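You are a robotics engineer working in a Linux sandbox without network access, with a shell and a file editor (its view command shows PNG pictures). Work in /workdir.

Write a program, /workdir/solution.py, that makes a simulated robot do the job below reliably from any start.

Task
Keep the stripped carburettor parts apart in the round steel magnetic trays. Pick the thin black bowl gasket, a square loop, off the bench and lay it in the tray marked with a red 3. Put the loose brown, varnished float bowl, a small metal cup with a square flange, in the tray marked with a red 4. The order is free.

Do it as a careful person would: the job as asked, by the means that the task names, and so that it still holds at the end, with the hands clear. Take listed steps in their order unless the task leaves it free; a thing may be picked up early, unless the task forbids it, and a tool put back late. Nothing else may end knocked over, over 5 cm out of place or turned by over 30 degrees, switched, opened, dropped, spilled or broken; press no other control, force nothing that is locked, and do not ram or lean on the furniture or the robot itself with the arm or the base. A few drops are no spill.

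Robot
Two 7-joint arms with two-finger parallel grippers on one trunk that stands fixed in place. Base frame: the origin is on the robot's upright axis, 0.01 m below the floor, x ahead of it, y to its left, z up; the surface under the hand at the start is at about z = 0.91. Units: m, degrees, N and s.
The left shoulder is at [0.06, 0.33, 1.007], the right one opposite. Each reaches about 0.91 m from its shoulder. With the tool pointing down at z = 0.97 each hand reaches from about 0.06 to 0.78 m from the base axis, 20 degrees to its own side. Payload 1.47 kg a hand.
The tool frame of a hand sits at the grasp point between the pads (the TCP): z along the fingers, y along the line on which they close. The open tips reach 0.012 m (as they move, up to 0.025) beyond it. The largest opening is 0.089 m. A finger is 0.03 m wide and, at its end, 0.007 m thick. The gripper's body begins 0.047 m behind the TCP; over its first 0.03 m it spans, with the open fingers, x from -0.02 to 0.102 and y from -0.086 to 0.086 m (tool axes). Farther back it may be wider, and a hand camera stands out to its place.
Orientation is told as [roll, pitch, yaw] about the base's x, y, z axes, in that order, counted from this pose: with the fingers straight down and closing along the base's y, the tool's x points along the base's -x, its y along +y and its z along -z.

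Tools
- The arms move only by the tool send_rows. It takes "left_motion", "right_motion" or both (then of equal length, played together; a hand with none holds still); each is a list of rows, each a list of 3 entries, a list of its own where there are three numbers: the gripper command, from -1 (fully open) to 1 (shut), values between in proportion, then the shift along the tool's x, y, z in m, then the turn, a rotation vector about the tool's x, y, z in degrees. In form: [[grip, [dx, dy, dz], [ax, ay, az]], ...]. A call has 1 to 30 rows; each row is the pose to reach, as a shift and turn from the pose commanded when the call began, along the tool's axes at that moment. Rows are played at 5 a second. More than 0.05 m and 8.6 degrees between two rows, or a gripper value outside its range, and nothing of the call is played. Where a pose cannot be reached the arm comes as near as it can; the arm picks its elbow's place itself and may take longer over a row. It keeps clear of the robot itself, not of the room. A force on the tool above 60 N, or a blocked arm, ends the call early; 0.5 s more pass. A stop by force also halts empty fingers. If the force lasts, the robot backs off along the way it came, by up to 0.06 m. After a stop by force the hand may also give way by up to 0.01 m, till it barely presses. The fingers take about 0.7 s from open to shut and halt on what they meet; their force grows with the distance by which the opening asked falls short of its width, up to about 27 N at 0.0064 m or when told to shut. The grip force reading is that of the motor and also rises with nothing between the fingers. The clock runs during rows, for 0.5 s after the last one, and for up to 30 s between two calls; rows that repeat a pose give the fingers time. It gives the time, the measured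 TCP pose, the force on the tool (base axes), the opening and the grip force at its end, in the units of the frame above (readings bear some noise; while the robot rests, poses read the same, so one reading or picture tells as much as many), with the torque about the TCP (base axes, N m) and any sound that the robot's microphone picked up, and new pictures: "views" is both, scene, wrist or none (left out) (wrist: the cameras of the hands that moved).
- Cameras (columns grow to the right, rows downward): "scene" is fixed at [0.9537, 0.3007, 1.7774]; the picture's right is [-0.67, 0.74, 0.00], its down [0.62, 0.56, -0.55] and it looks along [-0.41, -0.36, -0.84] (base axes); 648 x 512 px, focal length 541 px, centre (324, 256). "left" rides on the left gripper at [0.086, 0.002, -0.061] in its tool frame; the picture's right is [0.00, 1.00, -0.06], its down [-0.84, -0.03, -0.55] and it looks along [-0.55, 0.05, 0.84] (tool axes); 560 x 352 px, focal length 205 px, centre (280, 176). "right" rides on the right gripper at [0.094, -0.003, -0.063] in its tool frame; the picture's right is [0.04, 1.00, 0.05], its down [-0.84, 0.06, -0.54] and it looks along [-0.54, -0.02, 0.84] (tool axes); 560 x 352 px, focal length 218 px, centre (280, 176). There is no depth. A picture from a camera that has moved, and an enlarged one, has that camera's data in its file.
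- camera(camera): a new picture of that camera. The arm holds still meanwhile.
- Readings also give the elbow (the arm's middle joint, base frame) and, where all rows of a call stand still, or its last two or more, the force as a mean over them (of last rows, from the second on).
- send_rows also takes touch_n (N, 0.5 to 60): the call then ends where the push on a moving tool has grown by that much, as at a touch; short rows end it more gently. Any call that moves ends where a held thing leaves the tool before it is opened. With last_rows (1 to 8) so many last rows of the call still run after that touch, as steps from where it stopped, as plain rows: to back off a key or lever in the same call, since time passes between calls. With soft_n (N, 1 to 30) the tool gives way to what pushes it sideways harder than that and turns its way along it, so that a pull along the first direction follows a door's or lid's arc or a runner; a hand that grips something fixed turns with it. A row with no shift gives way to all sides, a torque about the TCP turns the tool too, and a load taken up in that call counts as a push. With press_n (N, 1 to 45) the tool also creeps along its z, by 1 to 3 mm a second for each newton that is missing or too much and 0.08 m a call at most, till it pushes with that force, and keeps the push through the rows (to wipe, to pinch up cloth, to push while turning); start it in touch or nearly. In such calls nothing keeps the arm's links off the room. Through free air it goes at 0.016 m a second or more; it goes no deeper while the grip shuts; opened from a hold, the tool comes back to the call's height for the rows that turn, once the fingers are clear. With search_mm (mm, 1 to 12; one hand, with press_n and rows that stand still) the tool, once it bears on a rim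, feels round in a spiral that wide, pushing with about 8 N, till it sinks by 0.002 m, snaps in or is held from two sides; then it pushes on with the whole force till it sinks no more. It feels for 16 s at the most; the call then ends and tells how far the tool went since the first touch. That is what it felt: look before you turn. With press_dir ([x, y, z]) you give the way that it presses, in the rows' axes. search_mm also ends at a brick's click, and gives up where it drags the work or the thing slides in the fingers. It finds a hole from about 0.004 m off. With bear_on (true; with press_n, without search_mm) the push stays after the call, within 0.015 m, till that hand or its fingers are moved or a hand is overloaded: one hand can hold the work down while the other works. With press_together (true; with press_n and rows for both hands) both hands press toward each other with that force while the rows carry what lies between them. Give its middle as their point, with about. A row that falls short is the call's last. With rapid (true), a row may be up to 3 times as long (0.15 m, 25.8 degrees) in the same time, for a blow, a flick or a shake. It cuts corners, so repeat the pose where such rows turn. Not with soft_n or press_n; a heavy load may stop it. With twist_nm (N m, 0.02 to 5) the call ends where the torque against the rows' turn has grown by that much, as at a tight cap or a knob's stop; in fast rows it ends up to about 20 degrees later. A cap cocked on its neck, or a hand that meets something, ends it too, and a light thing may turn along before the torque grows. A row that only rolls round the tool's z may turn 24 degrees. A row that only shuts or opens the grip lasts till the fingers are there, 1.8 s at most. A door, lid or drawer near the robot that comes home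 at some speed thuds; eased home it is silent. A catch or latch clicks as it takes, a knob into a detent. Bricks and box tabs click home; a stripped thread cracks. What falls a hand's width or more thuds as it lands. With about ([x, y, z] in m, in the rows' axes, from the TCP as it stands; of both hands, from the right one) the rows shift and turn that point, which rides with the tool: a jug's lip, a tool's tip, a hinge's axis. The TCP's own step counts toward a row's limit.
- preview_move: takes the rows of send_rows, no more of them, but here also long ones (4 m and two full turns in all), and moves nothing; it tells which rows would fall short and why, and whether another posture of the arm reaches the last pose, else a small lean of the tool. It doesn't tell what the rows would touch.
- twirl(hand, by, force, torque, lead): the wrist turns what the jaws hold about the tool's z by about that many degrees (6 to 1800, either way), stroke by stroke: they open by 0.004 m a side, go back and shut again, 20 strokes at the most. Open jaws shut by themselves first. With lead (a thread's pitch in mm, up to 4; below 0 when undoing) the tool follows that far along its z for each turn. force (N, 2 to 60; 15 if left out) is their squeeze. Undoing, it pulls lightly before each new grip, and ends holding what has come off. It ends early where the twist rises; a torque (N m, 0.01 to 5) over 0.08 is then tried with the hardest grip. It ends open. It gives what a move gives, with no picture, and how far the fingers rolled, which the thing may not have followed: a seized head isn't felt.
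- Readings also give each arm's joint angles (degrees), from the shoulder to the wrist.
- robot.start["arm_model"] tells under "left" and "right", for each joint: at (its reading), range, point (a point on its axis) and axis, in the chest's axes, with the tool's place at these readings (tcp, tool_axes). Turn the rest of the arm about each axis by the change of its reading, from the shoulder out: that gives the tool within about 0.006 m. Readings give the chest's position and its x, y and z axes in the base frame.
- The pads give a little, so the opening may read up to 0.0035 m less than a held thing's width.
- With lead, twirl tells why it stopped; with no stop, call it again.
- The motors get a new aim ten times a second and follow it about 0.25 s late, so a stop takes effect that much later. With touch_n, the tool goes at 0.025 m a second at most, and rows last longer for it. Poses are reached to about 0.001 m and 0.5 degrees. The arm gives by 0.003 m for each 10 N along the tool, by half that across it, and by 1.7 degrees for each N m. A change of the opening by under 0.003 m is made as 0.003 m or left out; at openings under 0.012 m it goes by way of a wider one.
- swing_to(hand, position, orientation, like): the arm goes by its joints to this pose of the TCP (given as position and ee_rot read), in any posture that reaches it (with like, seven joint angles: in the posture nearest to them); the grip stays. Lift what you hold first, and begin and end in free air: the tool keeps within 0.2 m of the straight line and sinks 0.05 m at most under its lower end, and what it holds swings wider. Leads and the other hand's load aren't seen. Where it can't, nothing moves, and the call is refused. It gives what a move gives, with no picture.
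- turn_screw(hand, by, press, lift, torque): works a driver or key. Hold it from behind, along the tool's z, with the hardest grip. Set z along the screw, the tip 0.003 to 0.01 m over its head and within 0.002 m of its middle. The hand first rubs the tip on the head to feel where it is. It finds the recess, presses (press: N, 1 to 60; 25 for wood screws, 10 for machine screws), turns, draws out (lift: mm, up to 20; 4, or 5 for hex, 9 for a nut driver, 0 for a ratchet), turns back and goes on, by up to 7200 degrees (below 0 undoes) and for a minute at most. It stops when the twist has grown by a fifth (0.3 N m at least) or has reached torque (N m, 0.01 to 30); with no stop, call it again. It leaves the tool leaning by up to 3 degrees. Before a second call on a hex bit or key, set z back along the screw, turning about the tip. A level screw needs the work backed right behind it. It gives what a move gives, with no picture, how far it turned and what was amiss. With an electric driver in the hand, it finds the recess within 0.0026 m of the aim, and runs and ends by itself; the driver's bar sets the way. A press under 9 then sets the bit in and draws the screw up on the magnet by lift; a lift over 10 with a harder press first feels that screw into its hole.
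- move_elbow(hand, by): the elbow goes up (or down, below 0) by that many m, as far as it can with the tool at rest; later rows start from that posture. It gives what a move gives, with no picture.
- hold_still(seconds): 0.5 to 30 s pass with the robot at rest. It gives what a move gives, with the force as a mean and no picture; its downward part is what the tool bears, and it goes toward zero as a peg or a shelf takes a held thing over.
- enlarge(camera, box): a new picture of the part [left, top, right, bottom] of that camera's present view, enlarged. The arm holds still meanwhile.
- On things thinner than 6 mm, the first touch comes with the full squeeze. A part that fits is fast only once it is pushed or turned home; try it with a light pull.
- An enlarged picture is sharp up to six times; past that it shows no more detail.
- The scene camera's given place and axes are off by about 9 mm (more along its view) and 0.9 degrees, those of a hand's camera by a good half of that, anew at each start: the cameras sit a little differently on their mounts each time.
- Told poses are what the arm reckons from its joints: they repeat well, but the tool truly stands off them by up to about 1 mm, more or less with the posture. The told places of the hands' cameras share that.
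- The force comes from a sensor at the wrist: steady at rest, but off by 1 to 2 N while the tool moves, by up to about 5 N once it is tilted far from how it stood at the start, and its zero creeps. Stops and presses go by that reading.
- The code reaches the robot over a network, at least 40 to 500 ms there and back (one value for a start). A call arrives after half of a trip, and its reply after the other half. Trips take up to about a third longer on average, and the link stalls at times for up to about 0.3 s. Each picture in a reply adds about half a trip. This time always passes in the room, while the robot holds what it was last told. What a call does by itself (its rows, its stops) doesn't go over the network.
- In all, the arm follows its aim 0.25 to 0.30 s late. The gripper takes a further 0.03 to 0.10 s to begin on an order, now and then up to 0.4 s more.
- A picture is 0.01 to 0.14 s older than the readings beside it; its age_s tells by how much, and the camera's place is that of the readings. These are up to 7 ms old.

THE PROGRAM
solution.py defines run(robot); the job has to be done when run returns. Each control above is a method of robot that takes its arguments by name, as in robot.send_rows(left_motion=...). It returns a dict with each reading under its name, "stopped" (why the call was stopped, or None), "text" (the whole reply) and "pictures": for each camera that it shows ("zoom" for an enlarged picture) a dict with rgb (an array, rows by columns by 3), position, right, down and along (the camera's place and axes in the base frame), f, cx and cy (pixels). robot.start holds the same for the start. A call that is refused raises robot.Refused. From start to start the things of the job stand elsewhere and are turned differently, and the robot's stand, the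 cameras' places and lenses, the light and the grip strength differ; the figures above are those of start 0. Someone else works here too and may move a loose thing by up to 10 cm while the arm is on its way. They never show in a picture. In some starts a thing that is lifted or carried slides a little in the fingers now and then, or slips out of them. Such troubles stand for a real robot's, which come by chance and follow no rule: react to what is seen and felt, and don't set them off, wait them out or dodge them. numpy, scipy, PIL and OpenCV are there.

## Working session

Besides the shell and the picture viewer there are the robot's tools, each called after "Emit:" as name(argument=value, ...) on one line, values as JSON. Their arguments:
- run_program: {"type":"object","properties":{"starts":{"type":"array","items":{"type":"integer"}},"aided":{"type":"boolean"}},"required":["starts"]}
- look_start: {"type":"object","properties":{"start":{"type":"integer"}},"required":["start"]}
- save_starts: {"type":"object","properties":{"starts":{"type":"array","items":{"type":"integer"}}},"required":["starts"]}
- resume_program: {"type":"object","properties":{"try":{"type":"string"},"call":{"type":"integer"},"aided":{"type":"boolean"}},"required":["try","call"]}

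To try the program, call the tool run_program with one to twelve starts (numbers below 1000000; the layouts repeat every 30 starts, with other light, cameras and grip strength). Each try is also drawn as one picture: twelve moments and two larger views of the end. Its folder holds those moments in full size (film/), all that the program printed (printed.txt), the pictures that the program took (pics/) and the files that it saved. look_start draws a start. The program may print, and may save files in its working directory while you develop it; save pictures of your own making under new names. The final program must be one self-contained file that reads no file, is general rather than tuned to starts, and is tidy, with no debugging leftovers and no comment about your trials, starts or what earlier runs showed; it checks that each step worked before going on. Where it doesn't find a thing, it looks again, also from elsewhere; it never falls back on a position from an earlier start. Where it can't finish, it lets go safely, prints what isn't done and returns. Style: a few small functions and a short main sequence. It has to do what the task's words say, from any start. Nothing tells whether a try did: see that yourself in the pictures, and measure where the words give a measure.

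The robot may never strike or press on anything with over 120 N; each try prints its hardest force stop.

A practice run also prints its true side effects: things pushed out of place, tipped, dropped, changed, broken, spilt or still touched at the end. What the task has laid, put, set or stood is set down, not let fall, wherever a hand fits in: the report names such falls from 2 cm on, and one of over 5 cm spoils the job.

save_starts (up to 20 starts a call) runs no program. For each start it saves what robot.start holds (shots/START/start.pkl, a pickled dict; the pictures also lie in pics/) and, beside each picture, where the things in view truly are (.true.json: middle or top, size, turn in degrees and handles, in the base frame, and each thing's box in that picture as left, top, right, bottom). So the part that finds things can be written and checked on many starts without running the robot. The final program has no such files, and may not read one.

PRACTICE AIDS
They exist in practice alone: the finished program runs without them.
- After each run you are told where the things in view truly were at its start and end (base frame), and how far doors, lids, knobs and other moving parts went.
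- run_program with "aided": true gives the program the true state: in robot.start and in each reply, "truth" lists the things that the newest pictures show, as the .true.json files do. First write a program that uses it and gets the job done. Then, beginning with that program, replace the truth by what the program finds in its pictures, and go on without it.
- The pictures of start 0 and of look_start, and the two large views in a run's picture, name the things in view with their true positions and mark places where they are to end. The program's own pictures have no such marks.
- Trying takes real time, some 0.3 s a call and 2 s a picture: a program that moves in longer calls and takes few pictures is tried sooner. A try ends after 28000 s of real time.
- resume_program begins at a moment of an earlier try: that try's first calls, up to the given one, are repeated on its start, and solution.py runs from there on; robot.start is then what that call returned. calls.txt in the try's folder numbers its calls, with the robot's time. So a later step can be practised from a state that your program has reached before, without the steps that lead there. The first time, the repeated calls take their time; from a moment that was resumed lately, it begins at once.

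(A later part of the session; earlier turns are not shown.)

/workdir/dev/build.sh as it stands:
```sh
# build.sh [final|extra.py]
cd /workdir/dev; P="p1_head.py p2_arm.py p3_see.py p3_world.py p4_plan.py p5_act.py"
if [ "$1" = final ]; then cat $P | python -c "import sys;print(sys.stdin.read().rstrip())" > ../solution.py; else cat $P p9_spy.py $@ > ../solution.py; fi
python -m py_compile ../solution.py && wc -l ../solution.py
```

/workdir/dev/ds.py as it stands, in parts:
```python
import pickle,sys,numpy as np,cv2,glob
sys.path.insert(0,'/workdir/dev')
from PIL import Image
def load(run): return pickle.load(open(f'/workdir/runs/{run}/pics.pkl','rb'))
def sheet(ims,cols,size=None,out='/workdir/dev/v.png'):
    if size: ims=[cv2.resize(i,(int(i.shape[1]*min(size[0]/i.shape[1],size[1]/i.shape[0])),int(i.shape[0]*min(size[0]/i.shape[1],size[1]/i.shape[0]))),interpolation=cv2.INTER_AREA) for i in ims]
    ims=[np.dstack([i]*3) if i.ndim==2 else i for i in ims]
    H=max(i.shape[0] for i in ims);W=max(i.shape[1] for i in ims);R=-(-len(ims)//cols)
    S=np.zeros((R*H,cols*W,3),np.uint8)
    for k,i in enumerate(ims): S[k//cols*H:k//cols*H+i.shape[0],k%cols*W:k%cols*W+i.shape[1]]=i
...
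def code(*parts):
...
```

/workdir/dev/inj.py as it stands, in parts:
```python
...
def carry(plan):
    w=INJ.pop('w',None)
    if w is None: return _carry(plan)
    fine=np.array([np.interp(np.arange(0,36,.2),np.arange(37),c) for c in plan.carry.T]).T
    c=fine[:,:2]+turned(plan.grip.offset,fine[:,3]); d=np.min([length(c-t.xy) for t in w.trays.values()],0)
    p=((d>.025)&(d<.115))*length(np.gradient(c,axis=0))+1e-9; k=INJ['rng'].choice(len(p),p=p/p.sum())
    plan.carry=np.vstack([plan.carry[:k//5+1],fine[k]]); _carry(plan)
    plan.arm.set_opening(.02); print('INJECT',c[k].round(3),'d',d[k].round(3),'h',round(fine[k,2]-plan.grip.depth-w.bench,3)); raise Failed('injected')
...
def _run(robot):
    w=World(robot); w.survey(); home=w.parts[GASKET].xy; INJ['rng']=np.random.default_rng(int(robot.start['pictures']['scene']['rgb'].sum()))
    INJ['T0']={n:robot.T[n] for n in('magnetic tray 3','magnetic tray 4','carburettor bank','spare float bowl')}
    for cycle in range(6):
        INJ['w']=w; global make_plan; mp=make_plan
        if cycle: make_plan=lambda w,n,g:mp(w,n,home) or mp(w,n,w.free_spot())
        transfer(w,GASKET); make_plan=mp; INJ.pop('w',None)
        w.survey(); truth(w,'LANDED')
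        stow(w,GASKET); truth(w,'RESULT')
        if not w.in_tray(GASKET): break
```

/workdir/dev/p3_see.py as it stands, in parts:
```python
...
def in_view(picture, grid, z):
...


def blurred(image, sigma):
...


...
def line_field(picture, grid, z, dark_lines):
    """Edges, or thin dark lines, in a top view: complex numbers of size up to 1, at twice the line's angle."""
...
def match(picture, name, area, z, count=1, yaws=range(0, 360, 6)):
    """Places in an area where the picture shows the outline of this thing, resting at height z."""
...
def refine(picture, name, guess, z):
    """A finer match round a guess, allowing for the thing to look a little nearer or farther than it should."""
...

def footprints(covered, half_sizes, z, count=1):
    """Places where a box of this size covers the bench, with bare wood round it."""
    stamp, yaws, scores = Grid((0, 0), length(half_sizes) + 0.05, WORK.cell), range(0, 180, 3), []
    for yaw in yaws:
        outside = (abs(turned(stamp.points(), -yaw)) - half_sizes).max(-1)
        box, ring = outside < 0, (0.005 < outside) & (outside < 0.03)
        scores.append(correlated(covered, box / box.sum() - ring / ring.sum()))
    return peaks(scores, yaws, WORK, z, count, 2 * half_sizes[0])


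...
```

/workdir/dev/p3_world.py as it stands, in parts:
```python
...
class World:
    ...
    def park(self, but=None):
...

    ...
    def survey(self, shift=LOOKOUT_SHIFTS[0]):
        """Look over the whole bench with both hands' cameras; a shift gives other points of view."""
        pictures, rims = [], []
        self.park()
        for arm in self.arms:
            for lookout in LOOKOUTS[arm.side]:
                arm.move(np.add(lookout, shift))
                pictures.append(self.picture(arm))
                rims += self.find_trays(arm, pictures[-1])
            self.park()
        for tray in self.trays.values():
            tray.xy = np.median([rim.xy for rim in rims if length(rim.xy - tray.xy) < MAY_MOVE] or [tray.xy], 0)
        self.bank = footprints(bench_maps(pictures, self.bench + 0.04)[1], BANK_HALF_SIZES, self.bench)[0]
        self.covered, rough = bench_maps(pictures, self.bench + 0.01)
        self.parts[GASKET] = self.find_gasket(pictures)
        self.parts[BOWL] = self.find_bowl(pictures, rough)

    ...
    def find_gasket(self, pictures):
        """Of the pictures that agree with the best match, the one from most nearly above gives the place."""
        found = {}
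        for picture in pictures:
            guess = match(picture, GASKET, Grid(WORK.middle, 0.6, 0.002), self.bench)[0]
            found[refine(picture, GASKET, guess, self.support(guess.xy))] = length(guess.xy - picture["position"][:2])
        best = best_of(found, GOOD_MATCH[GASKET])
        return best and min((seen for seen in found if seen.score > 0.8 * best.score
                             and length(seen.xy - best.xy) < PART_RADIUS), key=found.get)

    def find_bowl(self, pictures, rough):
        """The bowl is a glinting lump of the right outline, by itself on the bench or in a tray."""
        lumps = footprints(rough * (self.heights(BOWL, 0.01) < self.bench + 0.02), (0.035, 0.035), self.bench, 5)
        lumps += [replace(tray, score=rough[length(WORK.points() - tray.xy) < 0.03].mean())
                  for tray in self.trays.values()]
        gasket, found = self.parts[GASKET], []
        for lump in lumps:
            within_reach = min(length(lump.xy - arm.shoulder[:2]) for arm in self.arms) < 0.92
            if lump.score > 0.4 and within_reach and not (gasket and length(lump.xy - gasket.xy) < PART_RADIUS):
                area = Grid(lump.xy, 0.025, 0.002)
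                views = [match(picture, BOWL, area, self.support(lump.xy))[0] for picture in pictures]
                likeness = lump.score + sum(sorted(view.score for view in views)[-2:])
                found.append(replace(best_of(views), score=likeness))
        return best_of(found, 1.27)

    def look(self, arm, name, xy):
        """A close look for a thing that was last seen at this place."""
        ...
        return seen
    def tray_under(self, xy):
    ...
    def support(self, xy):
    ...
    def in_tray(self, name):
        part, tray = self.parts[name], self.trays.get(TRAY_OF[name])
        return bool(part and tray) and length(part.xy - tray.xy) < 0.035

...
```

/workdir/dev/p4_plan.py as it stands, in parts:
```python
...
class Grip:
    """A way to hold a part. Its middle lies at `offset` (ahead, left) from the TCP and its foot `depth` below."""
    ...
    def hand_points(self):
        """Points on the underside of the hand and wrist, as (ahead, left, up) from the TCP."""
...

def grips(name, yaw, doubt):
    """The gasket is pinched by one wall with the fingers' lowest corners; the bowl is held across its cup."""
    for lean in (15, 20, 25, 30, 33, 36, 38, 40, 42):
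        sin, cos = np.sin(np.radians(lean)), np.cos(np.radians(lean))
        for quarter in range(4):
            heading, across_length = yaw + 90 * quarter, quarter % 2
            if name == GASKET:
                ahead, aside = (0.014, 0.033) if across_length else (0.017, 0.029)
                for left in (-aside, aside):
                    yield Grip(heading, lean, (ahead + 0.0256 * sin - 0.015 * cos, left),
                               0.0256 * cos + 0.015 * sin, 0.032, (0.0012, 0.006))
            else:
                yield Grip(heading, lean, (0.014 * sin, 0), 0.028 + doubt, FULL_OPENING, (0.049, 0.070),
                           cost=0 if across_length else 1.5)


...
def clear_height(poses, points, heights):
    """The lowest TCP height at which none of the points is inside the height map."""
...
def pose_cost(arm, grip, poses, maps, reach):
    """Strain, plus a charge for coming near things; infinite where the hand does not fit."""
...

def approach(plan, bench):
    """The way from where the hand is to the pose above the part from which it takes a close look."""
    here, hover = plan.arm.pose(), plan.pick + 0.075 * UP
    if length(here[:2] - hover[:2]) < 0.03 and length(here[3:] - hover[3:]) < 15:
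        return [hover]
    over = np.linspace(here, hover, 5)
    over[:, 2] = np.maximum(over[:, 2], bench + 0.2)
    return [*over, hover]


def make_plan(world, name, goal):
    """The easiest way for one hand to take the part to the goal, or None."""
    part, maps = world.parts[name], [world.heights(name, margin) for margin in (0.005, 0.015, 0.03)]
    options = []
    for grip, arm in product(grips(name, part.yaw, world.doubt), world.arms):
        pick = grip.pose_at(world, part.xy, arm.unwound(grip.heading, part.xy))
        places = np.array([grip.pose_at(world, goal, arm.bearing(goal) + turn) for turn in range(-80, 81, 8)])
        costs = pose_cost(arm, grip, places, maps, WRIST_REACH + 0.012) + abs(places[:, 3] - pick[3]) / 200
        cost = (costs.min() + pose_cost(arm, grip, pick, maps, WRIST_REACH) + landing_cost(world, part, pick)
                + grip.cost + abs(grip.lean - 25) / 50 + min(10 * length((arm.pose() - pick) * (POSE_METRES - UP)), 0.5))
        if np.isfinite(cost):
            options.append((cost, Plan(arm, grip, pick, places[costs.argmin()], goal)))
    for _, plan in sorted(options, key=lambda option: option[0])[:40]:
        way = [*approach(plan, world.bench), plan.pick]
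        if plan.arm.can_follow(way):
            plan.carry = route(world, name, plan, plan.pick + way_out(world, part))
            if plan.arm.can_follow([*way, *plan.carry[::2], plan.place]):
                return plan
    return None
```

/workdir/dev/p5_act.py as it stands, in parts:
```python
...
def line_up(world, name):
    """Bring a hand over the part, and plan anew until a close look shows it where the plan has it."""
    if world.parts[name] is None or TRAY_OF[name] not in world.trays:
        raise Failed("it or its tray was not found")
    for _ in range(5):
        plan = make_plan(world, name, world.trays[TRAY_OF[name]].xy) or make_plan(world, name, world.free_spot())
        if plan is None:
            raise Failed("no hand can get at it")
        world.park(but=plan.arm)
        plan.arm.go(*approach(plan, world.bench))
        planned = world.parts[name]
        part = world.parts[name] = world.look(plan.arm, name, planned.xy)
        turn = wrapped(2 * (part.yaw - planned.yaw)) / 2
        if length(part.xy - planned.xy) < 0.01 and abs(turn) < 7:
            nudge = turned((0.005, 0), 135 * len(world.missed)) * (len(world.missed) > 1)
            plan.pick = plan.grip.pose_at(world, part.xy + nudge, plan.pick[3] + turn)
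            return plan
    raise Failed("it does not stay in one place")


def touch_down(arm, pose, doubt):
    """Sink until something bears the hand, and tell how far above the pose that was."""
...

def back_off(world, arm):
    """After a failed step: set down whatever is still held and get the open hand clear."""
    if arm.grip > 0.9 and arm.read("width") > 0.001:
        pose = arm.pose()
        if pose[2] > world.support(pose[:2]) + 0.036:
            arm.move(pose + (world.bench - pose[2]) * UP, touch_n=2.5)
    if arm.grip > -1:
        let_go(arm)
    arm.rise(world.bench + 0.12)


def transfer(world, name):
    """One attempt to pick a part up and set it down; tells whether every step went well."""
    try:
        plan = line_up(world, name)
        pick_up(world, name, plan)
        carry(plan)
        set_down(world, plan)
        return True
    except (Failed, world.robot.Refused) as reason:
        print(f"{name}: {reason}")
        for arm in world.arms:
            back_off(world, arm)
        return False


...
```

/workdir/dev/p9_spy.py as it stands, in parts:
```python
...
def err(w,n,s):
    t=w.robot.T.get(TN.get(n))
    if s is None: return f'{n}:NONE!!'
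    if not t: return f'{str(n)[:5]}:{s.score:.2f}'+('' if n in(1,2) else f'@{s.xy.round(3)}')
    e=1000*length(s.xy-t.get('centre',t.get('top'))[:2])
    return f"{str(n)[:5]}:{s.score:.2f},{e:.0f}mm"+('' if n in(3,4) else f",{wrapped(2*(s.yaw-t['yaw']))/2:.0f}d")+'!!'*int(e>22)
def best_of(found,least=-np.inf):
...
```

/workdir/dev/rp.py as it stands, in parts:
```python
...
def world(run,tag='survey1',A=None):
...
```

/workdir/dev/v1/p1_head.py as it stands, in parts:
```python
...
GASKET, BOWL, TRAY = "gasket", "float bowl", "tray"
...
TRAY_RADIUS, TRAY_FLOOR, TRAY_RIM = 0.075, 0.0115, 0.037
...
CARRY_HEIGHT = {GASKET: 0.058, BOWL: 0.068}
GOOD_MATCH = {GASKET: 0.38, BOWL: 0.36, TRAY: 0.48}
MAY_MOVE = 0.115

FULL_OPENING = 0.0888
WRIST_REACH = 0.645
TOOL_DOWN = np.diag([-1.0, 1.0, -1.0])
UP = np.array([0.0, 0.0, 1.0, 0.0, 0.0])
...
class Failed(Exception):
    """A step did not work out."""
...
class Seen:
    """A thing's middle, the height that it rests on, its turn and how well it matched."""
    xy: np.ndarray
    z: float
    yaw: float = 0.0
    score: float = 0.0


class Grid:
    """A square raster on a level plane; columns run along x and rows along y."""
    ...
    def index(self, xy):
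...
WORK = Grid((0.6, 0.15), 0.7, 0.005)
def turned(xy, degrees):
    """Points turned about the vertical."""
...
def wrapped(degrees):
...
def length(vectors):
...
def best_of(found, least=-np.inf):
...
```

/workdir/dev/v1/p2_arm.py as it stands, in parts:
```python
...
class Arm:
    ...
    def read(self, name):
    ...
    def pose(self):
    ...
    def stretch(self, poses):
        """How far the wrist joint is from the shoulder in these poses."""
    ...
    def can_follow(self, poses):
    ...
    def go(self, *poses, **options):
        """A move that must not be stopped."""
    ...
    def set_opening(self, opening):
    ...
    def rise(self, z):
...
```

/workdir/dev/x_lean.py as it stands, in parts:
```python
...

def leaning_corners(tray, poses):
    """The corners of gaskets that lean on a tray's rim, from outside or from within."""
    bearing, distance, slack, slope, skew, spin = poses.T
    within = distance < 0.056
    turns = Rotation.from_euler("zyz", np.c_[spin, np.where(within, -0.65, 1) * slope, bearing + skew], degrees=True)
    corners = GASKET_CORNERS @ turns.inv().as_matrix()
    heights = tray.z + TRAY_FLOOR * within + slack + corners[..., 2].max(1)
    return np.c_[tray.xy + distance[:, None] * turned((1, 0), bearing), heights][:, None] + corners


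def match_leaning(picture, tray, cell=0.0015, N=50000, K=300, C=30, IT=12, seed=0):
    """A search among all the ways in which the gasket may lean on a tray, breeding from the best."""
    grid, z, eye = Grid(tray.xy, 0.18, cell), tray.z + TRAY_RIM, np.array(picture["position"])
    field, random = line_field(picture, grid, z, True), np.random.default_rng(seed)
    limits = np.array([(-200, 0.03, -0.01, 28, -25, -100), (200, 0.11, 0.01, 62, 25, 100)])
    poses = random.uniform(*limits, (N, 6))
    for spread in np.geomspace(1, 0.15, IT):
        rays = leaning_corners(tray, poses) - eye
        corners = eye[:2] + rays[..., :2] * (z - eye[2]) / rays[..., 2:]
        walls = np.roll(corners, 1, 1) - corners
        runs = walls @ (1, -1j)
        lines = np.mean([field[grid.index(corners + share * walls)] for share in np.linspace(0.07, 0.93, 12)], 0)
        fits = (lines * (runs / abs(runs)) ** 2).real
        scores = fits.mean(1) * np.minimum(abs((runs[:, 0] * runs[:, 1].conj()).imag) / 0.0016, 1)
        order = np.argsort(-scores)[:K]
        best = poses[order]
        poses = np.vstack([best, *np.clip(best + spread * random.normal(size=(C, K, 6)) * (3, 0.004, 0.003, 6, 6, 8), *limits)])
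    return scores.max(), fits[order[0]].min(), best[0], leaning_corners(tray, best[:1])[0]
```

```bash
cd /workdir/dev && mkdir -p v2 && cp p*.py v2/ && python - <<'E'
import re
def sub(f,a,b):
    s=open(f).read(); assert s.count(a)==1,(f,a); open(f,'w').write(s.replace(a,b))
sub('p1_head.py','''    score: float = 0.0
''','''    score: float = 0.0
    leans_on: "Seen" = None
''')
sub('p1_head.py','''GOOD_MATCH = {GASKET: 0.38, BOWL: 0.36, TRAY: 0.48}
''','''GOOD_MATCH = {GASKET: 0.38, BOWL: 0.36, TRAY: 0.48}
GOOD_LEANING_MATCH = 0.46
TIPPING_RADIUS = 0.056  # a gasket on a rim tips into the tray if its middle is within this radius
''')
sub('p1_head.py','''FULL_OPENING = 0.0888
''','''FULL_OPENING = 0.0888
LEANS = (15, 20, 25, 30, 33, 36, 38, 40, 42)
''')
sub('p3_see.py','''def footprints(''','''def leaning_corners(tray, poses):
    """The corners of gaskets that lean on a tray's rim, with a foot on the bench or on the tray's floor."""
    bearing, distance, slack, slope, skew, spin = poses.T
    within = distance < TIPPING_RADIUS
    turns = Rotation.from_euler("zyz", np.c_[spin, np.where(within, -0.65, 1) * slope, bearing + skew], degrees=True)
    corners = np.multiply([(1, 1, 0), (-1, 1, 0), (-1, -1, 0), (1, -1, 0)], (0.033, 0.0293, 0)) @ turns.inv().as_matrix()
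    heights = tray.z + TRAY_FLOOR * within + slack + corners[..., 2].max(1)
    return np.c_[tray.xy + distance[:, None] * turned((1, 0), bearing), heights][:, None] + corners


def match_leaning(picture, tray):
    """The likeliest gasket leaning on a tray, bred from random poses; it scores as its faintest wall does."""
    grid, z, eye = Grid(tray.xy, 0.18, 0.0015), tray.z + TRAY_RIM, np.array(picture["position"])
    field, random = line_field(picture, grid, z, True), np.random.default_rng(0)
    limits = (-200, 0.03, -0.01, 28, -25, -100), (200, 0.11, 0.01, 62, 25, 100)
    poses = random.uniform(*limits, (50000, 6))
    for spread in np.geomspace(1, 0.15, 12):
        rays = leaning_corners(tray, poses) - eye
        corners = eye[:2] + rays[..., :2] * (z - eye[2]) / rays[..., 2:]
        walls = np.roll(corners, 1, 1) - corners
        lines = np.mean([field[grid.index(corners + share * walls)] for share in np.linspace(0.07, 0.93, 12)], 0)
        runs = walls @ (1, -1j)
        fits, areas = (lines * (runs / abs(runs)) ** 2).real, abs((runs[:, 0] * runs[:, 1].conj()).imag)
        best = np.argsort(-fits.mean(1) * np.minimum(areas, 0.04 ** 2))[:300]
        changes = spread * random.normal(size=(30, 300, 6)) * (3, 0.004, 0.003, 6, 6, 8)
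        poses = np.vstack([poses[best], *np.clip(poses[best] + changes, *limits)])
    return Seen((eye + rays[best[0]].mean(0))[:2], tray.z, score=fits[best[0]].min(), leans_on=tray)


def footprints(''')
sub('p3_world.py','''        self.parts[GASKET] = self.find_gasket(pictures)
''','''        self.parts[GASKET] = best_of([self.find_gasket(pictures), self.find_leaning_gasket(pictures)])
''')
sub('p3_world.py','''        found = {}
        for picture in pictures:
            guess = match(picture, GASKET, Grid(WORK.middle, 0.6, 0.002), self.bench)[0]
            found[refine(picture, GASKET, guess, self.support(guess.xy))] = length(guess.xy - picture["position"][:2])
''','''        found = {}
        for picture in pictures:
            guess = best_of(map(self.as_loop, match(picture, GASKET, Grid(WORK.middle, 0.6, 0.002), self.bench, 3)))
            seen = self.as_loop(refine(picture, GASKET, guess, self.support(guess.xy)))
            found[seen] = length(seen.xy - picture["position"][:2])
''')
sub('p3_world.py','''    def find_bowl(''','''    def as_loop(self, seen):
        """A match counts for less where neither wood nor a tray shows through its middle."""
        filled = 0 if self.tray_under(seen.xy) else blurred(self.covered, 2)[WORK.index(seen.xy)]
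        return replace(seen, score=seen.score * (1 - 0.3 * filled))

    def find_leaning_gasket(self, pictures):
        return best_of((match_leaning(picture, tray) for picture, tray in product(pictures, self.trays.values())
                        if in_view(picture, Grid(tray.xy, 0.05, 0.05), tray.z).any()), GOOD_LEANING_MATCH)

    def find_bowl(''')
sub('p3_world.py','''        return bool(part and tray) and length(part.xy - tray.xy) < 0.035''','''        return bool(part and tray and not part.leans_on) and length(part.xy - tray.xy) < 0.035''')
sub('p4_plan.py','''def grips(name, yaw, doubt):
    """The gasket is pinched by one wall with the fingers' lowest corners; the bowl is held across its cup."""
    for lean in (15, 20, 25, 30, 33, 36, 38, 40, 42):
        sin, cos = np.sin(np.radians(lean)), np.cos(np.radians(lean))
        for quarter in range(4):
            heading, across_length = yaw + 90 * quarter, quarter % 2
            if name == GASKET:
                ahead, aside = (0.014, 0.033) if across_length else (0.017, 0.029)
                for left in (-aside, aside):
                    yield Grip(heading, lean, (ahead + 0.0256 * sin - 0.015 * cos, left),
                               0.0256 * cos + 0.015 * sin, 0.032, (0.0012, 0.006))
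            else:
                yield Grip(heading, lean, (0.014 * sin, 0), 0.028 + doubt, FULL_OPENING, (0.049, 0.070),
                           cost=0 if across_length else 1.5)
''','''def fingertip(lean):
    """How far the fingers' lowest corners lie ahead of the TCP and below it."""
    return turned((-0.015, 0.0256), -lean)


def grips(name, yaw, doubt):
    """The gasket is pinched by one wall with the fingers' lowest corners; the bowl is held across its cup."""
    for lean, quarter in product(LEANS, range(4)):
        heading, across_length, (tip, depth) = yaw + 90 * quarter, quarter % 2, fingertip(lean)
        if name == GASKET:
            ahead, aside = (0.014, 0.033) if across_length else (0.017, 0.029)
            for left in (-aside, aside):
                yield Grip(heading, lean, (ahead + tip, left), depth, 0.032, (0.0012, 0.006))
        else:
            yield Grip(heading, lean, (0.014 * np.sin(np.radians(lean)), 0), 0.028 + doubt, FULL_OPENING,
                       (0.049, 0.070), cost=0 if across_length else 1.5)
''')
sub('p4_plan.py','''def approach(plan, bench):
    """The way from where the hand is to the pose above the part from which it takes a close look."""
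    here, hover = plan.arm.pose(), plan.pick + 0.075 * UP''','''def approach(arm, pose, bench):
    """The way from where the hand is to above a pose, where it takes a close look."""
    here, hover = arm.pose(), pose + 0.075 * UP''')
sub('p4_plan.py','approach(plan, world.bench)','approach(plan.arm, plan.pick, world.bench)')
sub('p5_act.py','approach(plan, world.bench)','approach(plan.arm, plan.pick, world.bench)')
s=open('p4_plan.py').read().rstrip()+'''


def rake_track(world, gasket):
    """A fingertip's way down the slope of a leaning gasket: over the rim, into the loop and on to a free place."""
    tray, clutter = gasket.leans_on, blurred(world.covered, 0.025 / WORK.cell)
    within, out = length(gasket.xy - tray.xy) < TIPPING_RADIUS, (gasket.xy - tray.xy) / length(gasket.xy - tray.xy)
    track = tray.xy + np.outer((0.09, 0.033, 0.033, 0.036, -0.022) if within else (0.015, 0.112, 0.112, 0.095, 0), out)
    if not within:
        turns = np.arange(-75, 76, 15)
        ends = track[3] + 0.075 * turned(out, turns)
        track[4] = ends[np.argmin(clutter[WORK.index(ends)] + abs(turns) / 1000)]
    floor = world.support(track[3])
    return np.c_[track, (*[world.bench + TRAY_RIM + 0.007] * 2, floor + 0.02, floor, floor)]


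def plan_rake(world, arms):
    """The hand that most easily runs its shut fingers along the rake's track, and its poses on the way."""
    track, options = rake_track(world, world.parts[GASKET]), []
    maps = [world.heights(GASKET, margin) for margin in (0.005, 0.015, 0.03)]
    for arm, lean, turn in product(arms, LEANS, range(-80, 81, 10)):
        heading, (tip, depth) = arm.bearing(track[3]) + turn, fingertip(lean)
        poses = np.c_[track + (*turned((-tip, 0), heading), depth), [(heading, lean)] * len(track)]
        costs = pose_cost(arm, Grip(heading, lean, (tip, 0), depth, 0, ()), poses, maps, WRIST_REACH + 0.012)
        options.append((costs.mean() + abs(lean - 33) / 50, arm, poses))
    for cost, arm, poses in sorted(options, key=lambda option: option[0])[:40]:
        if np.isfinite(cost) and arm.can_follow([*approach(arm, poses[3], world.bench), *poses]):
            return arm, poses
    raise Failed("it leans on a tray where no hand can get at it")


'''
open('p4_plan.py','w').write(s)
sub('p5_act.py','''def back_off(''','''def rake(world):
    """Draw a gasket that leans on a tray's rim down flat, with the shut fingers through its loop."""
    arm, poses = plan_rake(world, world.arms)
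    world.park(but=arm)
    arm.go(*approach(arm, poses[2], world.bench))
    tray = world.parts[GASKET].leans_on
    tray.xy = world.look(arm, TRAY, tray.xy).xy
    world.parts[GASKET] = world.find_leaning_gasket([world.picture(arm)]) or world.parts[GASKET]
    behind, over, beside, foot, end = plan_rake(world, [arm])[1]
    arm.set_opening(0)
    arm.go(behind + 0.05 * UP)
    arm.go(behind, over, beside, touch_n=4)
    level = (touch_down(arm, foot, world.doubt) + 0.0012) * UP
    arm.go(foot + level)
    arm.go(end + level, step=0.008)
    arm.rise(world.bench + 0.12)
    arm.set_opening(FULL_OPENING)


def back_off(''')
sub('p5_act.py','''    try:
        plan = line_up''','''    try:
        if world.parts[name] and world.parts[name].leans_on:
            rake(world)
            return False
        plan = line_up''')
sub('p9_spy.py','''+'!!'*int(e>22)''','''+'!!'*int(e>22)+',LEANS'*bool(s.leans_on)''')
E
python - <<'E'
import sys; sys.path.insert(0,'/workdir/dev')
from ds import *
S=code('p1_head','p2_arm','p3_see','p3_world','p4_plan','p5_act')
for L in (15,40):
    s,c=np.sin(np.radians(L)),np.cos(np.radians(L)); print(S.fingertip(L),.0256*s-.015*c,.0256*c+.015*s)
E
cat rp.py; bash build.sh inj.py
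```

```text
[-0.00786312  0.02860999] -0.007863119839711493 0.02860998682953796
[0.0049647  0.02925255] 0.004964696161190737 0.029252551889143927
# offline replay of a survey: world(run,tag) ; plot plans
from ds import *
S=code('p1_head','p2_arm','p3_see','p3_world','p4_plan','p5_act')
START=pickle.load(open('/workdir/shots/0/start.pkl','rb'))
def world(run,tag='survey1',A=None):
    A=A or load(run); P=[p for p in A if not p['zoom'] and p['cam']!='scene' and (p['tag']==tag or p['tag'] in('near','far','survey'))]
    if P[0]['tag']=='near': P=P[0::2]+P[1::2]
    T=A[max(i for i,p in enumerate(A) if any(p is q for q in P))]['T']; it=iter(P)
    class R:
        Refused=KeyError; start={**START,**P[-1]['state']}
        def camera(s,camera): return {'pictures':{camera:next(it)['pic']}}
        def enlarge(s,camera,box): return {'pictures':{'zoom':None}}
        def preview_move(s,**k): return {'text':''}
        def send_rows(s,**k): return {**s.start,'stopped':None}
        swing_to=send_rows
    w=S.World(R()); w.T=T; w.P=P
    def rd(z,rim):
        for n in(3,4):
            t=T.get(f'magnetic tray {n}')
            if t and S.length(rim.xy-t['top'][:2])<.05: return .9,n
        return (.9,10+len(w.trays)) if rim.xy[0]<.95 else (0,0)
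    S.read_digit=rd; w.survey(); return w
def draw(w,plans):
    H=w.heights(S.GASKET,0)-w.bench; im=np.dstack([255-90*w.covered-1200*H]*3).clip(0,255).astype(np.uint8); im=cv2.resize(im,None,fx=2,fy=2)
    px=lambda xy:tuple(((xy-S.WORK.origin)/.0025).astype(int).tolist())
    for n,p in plans:
        for q in p.carry:
            c=q[:2]+S.turned(p.grip.offset,q[3]); up=q[2]-p.grip.depth-w.bench-S.CARRY_HEIGHT[n]
            cv2.circle(im,px(c),2,(255,0,0) if up>.004 else (0,150,0) if n==S.GASKET else (0,0,255),-1)
        for q in p.carry[::6]: cv2.line(im,px(q[:2]),px(q[:2]-S.turned((.1,0),q[3])),(255,140,0) if p.arm.side=='left' else (200,0,200))
    return np.ascontiguousarray(im[40:500,90:440].transpose(1,0,2)[::-1,::-1])
if __name__=='__main__':
    ims=[]
    import os
    for r in runs(*sys.argv[1:]):
        f=f'/tmp/w_{r}.pkl'
        if os.path.exists(f):
            d=pickle.load(open(f,'rb'))
            class R:
                Refused=KeyError; start=d.pop('start')
                def preview_move(s,**k): return {'text':''}
            w=S.World(R()); w.__dict__.update(d)
        else:
            w=world(r); pickle.dump({'start':w.robot.start,**{k:v for k,v in w.__dict__.items() if k in('trays','parts','bank','covered','T')}},open(f,'wb'))
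        plans=[(n,S.make_plan(w,n,w.trays[k].xy) or S.make_plan(w,n,w.free_spot())) for n,k in S.TRAY_OF.items()]
        print(r,*[f"{n[0]} {w.parts[n].score:.2f} {p.arm.side[0]} lean {p.grip.lean} str {p.arm.stretch(p.place):.3f} top {p.carry[:,2].max()-p.pick[2]:.3f} end {p.carry[-1,2]-p.pick[2]:.3f} |" for n,p in plans])
        im=draw(w,plans); cv2.putText(im,r[-3:],(5,340),0,.6,(0,0,0),2); ims.append(im)
    sheet(ims,4)
920 ../solution.py
```

```bash
cd /workdir/dev && cat > t28.py <<'E'
from rp import *
import time
for r in runs('021'):
    A=load(r)
    for tag in [A[-1]['tag']]+(['survey2'] if '331' in r else []):
        t=time.process_time(); w=world(r,tag,A); g=w.parts[S.GASKET]; t=time.process_time()-t
        print(r,tag,round(t),g and (round(float(g.score),2),bool(g.leans_on),round(1000*S.length(g.xy-w.T['hardened old gasket']['centre'][:2]))),end=' ')
        try:
            arm,P=S.plan_rake(w,w.arms); out=np.degrees(np.arctan2(*(g.xy-g.leans_on.xy)[::-1]))
            print(arm.side,P[0,3:].round(),'facing',round(S.wrapped(P[0,3]-out-180)),'drag',round(S.wrapped(np.degrees(np.arctan2(*(P[4]-P[3])[1::-1]))-out)),arm.stretch(P).round(3))
        except S.Failed as e: print(e)
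E
python t28.py
```

```text
021_start331 survey11 20 (0.64, True, 3) it leans on a tray where no hand can get at it
021_start331 survey2 19 (0.63, True, 9) right [20. 33.] facing 34 drag -180 [0.523 0.568 0.565 0.559 0.607]
021_start334 survey10 22 (0.58, True, 12) left [-73.  25.] facing 63 drag 45 [0.6   0.642 0.636 0.624 0.608]
021_start337 survey8 15 (0.59, True, 6) left [-44.  33.] facing -15 drag 0 [0.605 0.537 0.53  0.538 0.488]
021_start341 survey10 19 (0.58, True, 7) right [43. 33.] facing -82 drag 30 [0.467 0.525 0.518 0.503 0.573]
021_start346 survey8 20 (0.66, True, 3) right [32. 33.] facing 47 drag 0 [0.573 0.506 0.501 0.508 0.46 ]
021_start359 survey8 18 (0.57, True, 9) right [106.  36.] facing 74 drag 30 [0.54  0.455 0.447 0.456 0.418]
```

```bash
cd /workdir/dev && cat > t29.py <<'E'
from rp import *
from itertools import product
r='021_start331'; A=load(r); w=world(r,A[-1]['tag'],A)
print({k:t.xy.round(3) for k,t in w.trays.items()},w.bank)
track=S.rake_track(w,w.parts[S.GASKET]); print(track.round(3))
maps=[w.heights(S.GASKET,m) for m in(.005,.015,.03)]
for arm,lean,turn in product(w.arms,(25,33,42),(-20,0,20)):
    heading,(tip,depth)=arm.bearing(track[3])+turn,S.fingertip(lean)
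    poses=np.c_[track+(*S.turned((-tip,0),heading),depth),[(heading,lean)]*5]; g=S.Grip(heading,lean,(tip,0),depth,0,())
    print(arm.side,lean,turn,arm.stretch(poses).round(3),(S.clear_height(poses,g.hand_points(),maps[0])-poses[:,2]).round(3))
E
python t29.py
```

```text
{10: array([0.891, 0.264]), 3: array([0.886, 0.092]), 12: array([0.869, 0.424]), 4: array([ 0.786, -0.086])} Seen(xy=array([0.62 , 0.155]), z=0.9, yaw=102, score=np.float32(0.74990594), leans_on=None)
[[ 0.79  -0.072  0.944]
 [ 0.815  0.022  0.944]
 [ 0.815  0.022  0.92 ]
 [ 0.811  0.006  0.9  ]
 [ 0.758  0.059  0.9  ]]
left 25 -20 [0.685 0.672 0.666 0.664 0.598] [-0.047 -0.074 -0.05  -0.018  0.038]
left 25 0 [0.682 0.665 0.659 0.658 0.59 ] [-0.047 -0.076 -0.052 -0.014  0.052]
left 25 20 [0.692 0.67  0.665 0.664 0.595] [-0.047 -0.065 -0.041 -0.012  0.054]
left 33 -20 [0.652 0.64  0.635 0.633 0.567] [-0.044 -0.065 -0.041 -0.013  0.061]
left 33 0 [0.648 0.63  0.626 0.625 0.557] [-0.044 -0.034 -0.01   0.024  0.066]
left 33 20 [0.661 0.638 0.633 0.633 0.563] [-0.044 -0.021  0.003  0.029  0.066]
left 42 -20 [0.619 0.608 0.604 0.603 0.536] [ 0.003 -0.036 -0.012  0.014  0.076]
left 42 0 [0.615 0.597 0.593 0.593 0.524] [-0.033 -0.     0.024  0.049  0.08 ]
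left 42 20 [0.63  0.605 0.602 0.603 0.532] [-0.039  0.007  0.031  0.051  0.08 ]
right 25 -20 [0.628 0.689 0.683 0.668 0.649] [-0.047 -0.063 -0.039 -0.003  0.054]
right 25 0 [0.625 0.682 0.677 0.662 0.639] [-0.047 -0.074 -0.05  -0.003  0.054]
right 25 20 [0.634 0.687 0.682 0.668 0.642] [-0.047 -0.074 -0.05  -0.003  0.053]
right 33 -20 [0.595 0.657 0.652 0.637 0.619] [-0.044 -0.023  0.001  0.029  0.066]
right 33 0 [0.591 0.648 0.643 0.629 0.606] [-0.044 -0.055 -0.031  0.     0.066]
right 33 20 [0.603 0.655 0.651 0.637 0.61 ] [-0.044 -0.069 -0.045  0.     0.066]
right 42 -20 [0.562 0.625 0.621 0.607 0.589] [-0.039  0.006  0.03   0.052  0.08 ]
right 42 0 [0.556 0.614 0.61  0.597 0.574] [-0.039 -0.03  -0.006  0.028  0.08 ]
right 42 20 [0.571 0.623 0.619 0.607 0.579] [-0.039 -0.039 -0.015  0.005  0.08 ]
```

```bash
cd /workdir/dev && python - <<'E'
s=open('p4_plan.py').read()
s=s[:s.index('def rake_track')]+'''def rake_tracks(world, gasket):
    """A fingertip's ways down the slope of a leaning gasket: over the rim, into the loop and away."""
    middle = gasket.leans_on.xy
    out, within = (gasket.xy - middle) / length(gasket.xy - middle), length(gasket.xy - middle) < TIPPING_RADIUS
    track = middle + np.outer((0.09, 0.033, 0.033, 0.036) if within else (0.015, 0.112, 0.112, 0.095), out)
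    over, floor = world.bench + TRAY_RIM + 0.007, world.support(track[-1])
    for drag in [-0.058 * out] if within else turned(0.07 * out, np.arange(-80, 81, 20)):
        yield np.c_[[*track, track[-1] + drag], (over, over, floor + 0.02, floor, floor)]


def plan_rake(world, arms):
    """The hand that most easily rakes the gasket to a free place, and its poses on the way."""
    maps, options = [world.heights(GASKET, margin) for margin in (0.005, 0.015, 0.03)], []
    clutter = blurred(world.covered, 0.02 / WORK.cell)
    for track, arm, lean, turn in product(rake_tracks(world, world.parts[GASKET]), arms, LEANS, range(-80, 81, 10)):
        heading, (tip, depth) = arm.bearing(track[3]) + turn, fingertip(lean)
        poses = np.c_[track + (*turned((-tip, 0), heading), depth), [(heading, lean)] * len(track)]
        costs = pose_cost(arm, Grip(heading, lean, (tip, 0), depth, 0, ()), poses, maps, WRIST_REACH + 0.012)
        options.append((costs.mean() + abs(lean - 33) / 50 + 8 * clutter[WORK.index(track[-1, :2])], arm, poses))
    for cost, arm, poses in sorted(options, key=lambda option: option[0])[:40]:
        if np.isfinite(cost) and arm.can_follow([*approach(arm, poses[2], world.bench), *poses]):
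            return arm, poses
    raise Failed("it leans on a tray where no hand can get at it")


'''
open('p4_plan.py','w').write(s)
s=open('inj.py').read()
s=s.replace("(d>.025)&(d<.115)","(d>.03)&(d<.108)").replace('range(6)','range(5)')
open('inj.py','w').write(s)
E
python t28.py; bash build.sh inj.py
```

```text
021_start331 survey11 20 (0.64, True, 3) left [-63.  38.] facing 42 drag 40 [0.656 0.65  0.646 0.643 0.599]
021_start331 survey2 18 (0.63, True, 9) right [20. 33.] facing 34 drag -180 [0.523 0.568 0.565 0.559 0.607]
021_start334 survey10 20 (0.58, True, 12) left [-73.  25.] facing 63 drag 40 [0.6   0.642 0.636 0.624 0.614]
021_start337 survey8 15 (0.59, True, 6) left [-44.  33.] facing -15 drag -20 [0.605 0.537 0.53  0.538 0.512]
021_start341 survey10 19 (0.58, True, 7) right [43. 33.] facing -82 drag 40 [0.467 0.525 0.518 0.503 0.571]
021_start346 survey8 20 (0.66, True, 3) right [32. 33.] facing 47 drag 20 [0.573 0.506 0.501 0.508 0.448]
021_start359 survey8 17 (0.57, True, 9) right [96. 33.] facing 64 drag 40 [0.517 0.432 0.423 0.432 0.405]
917 ../solution.py
```

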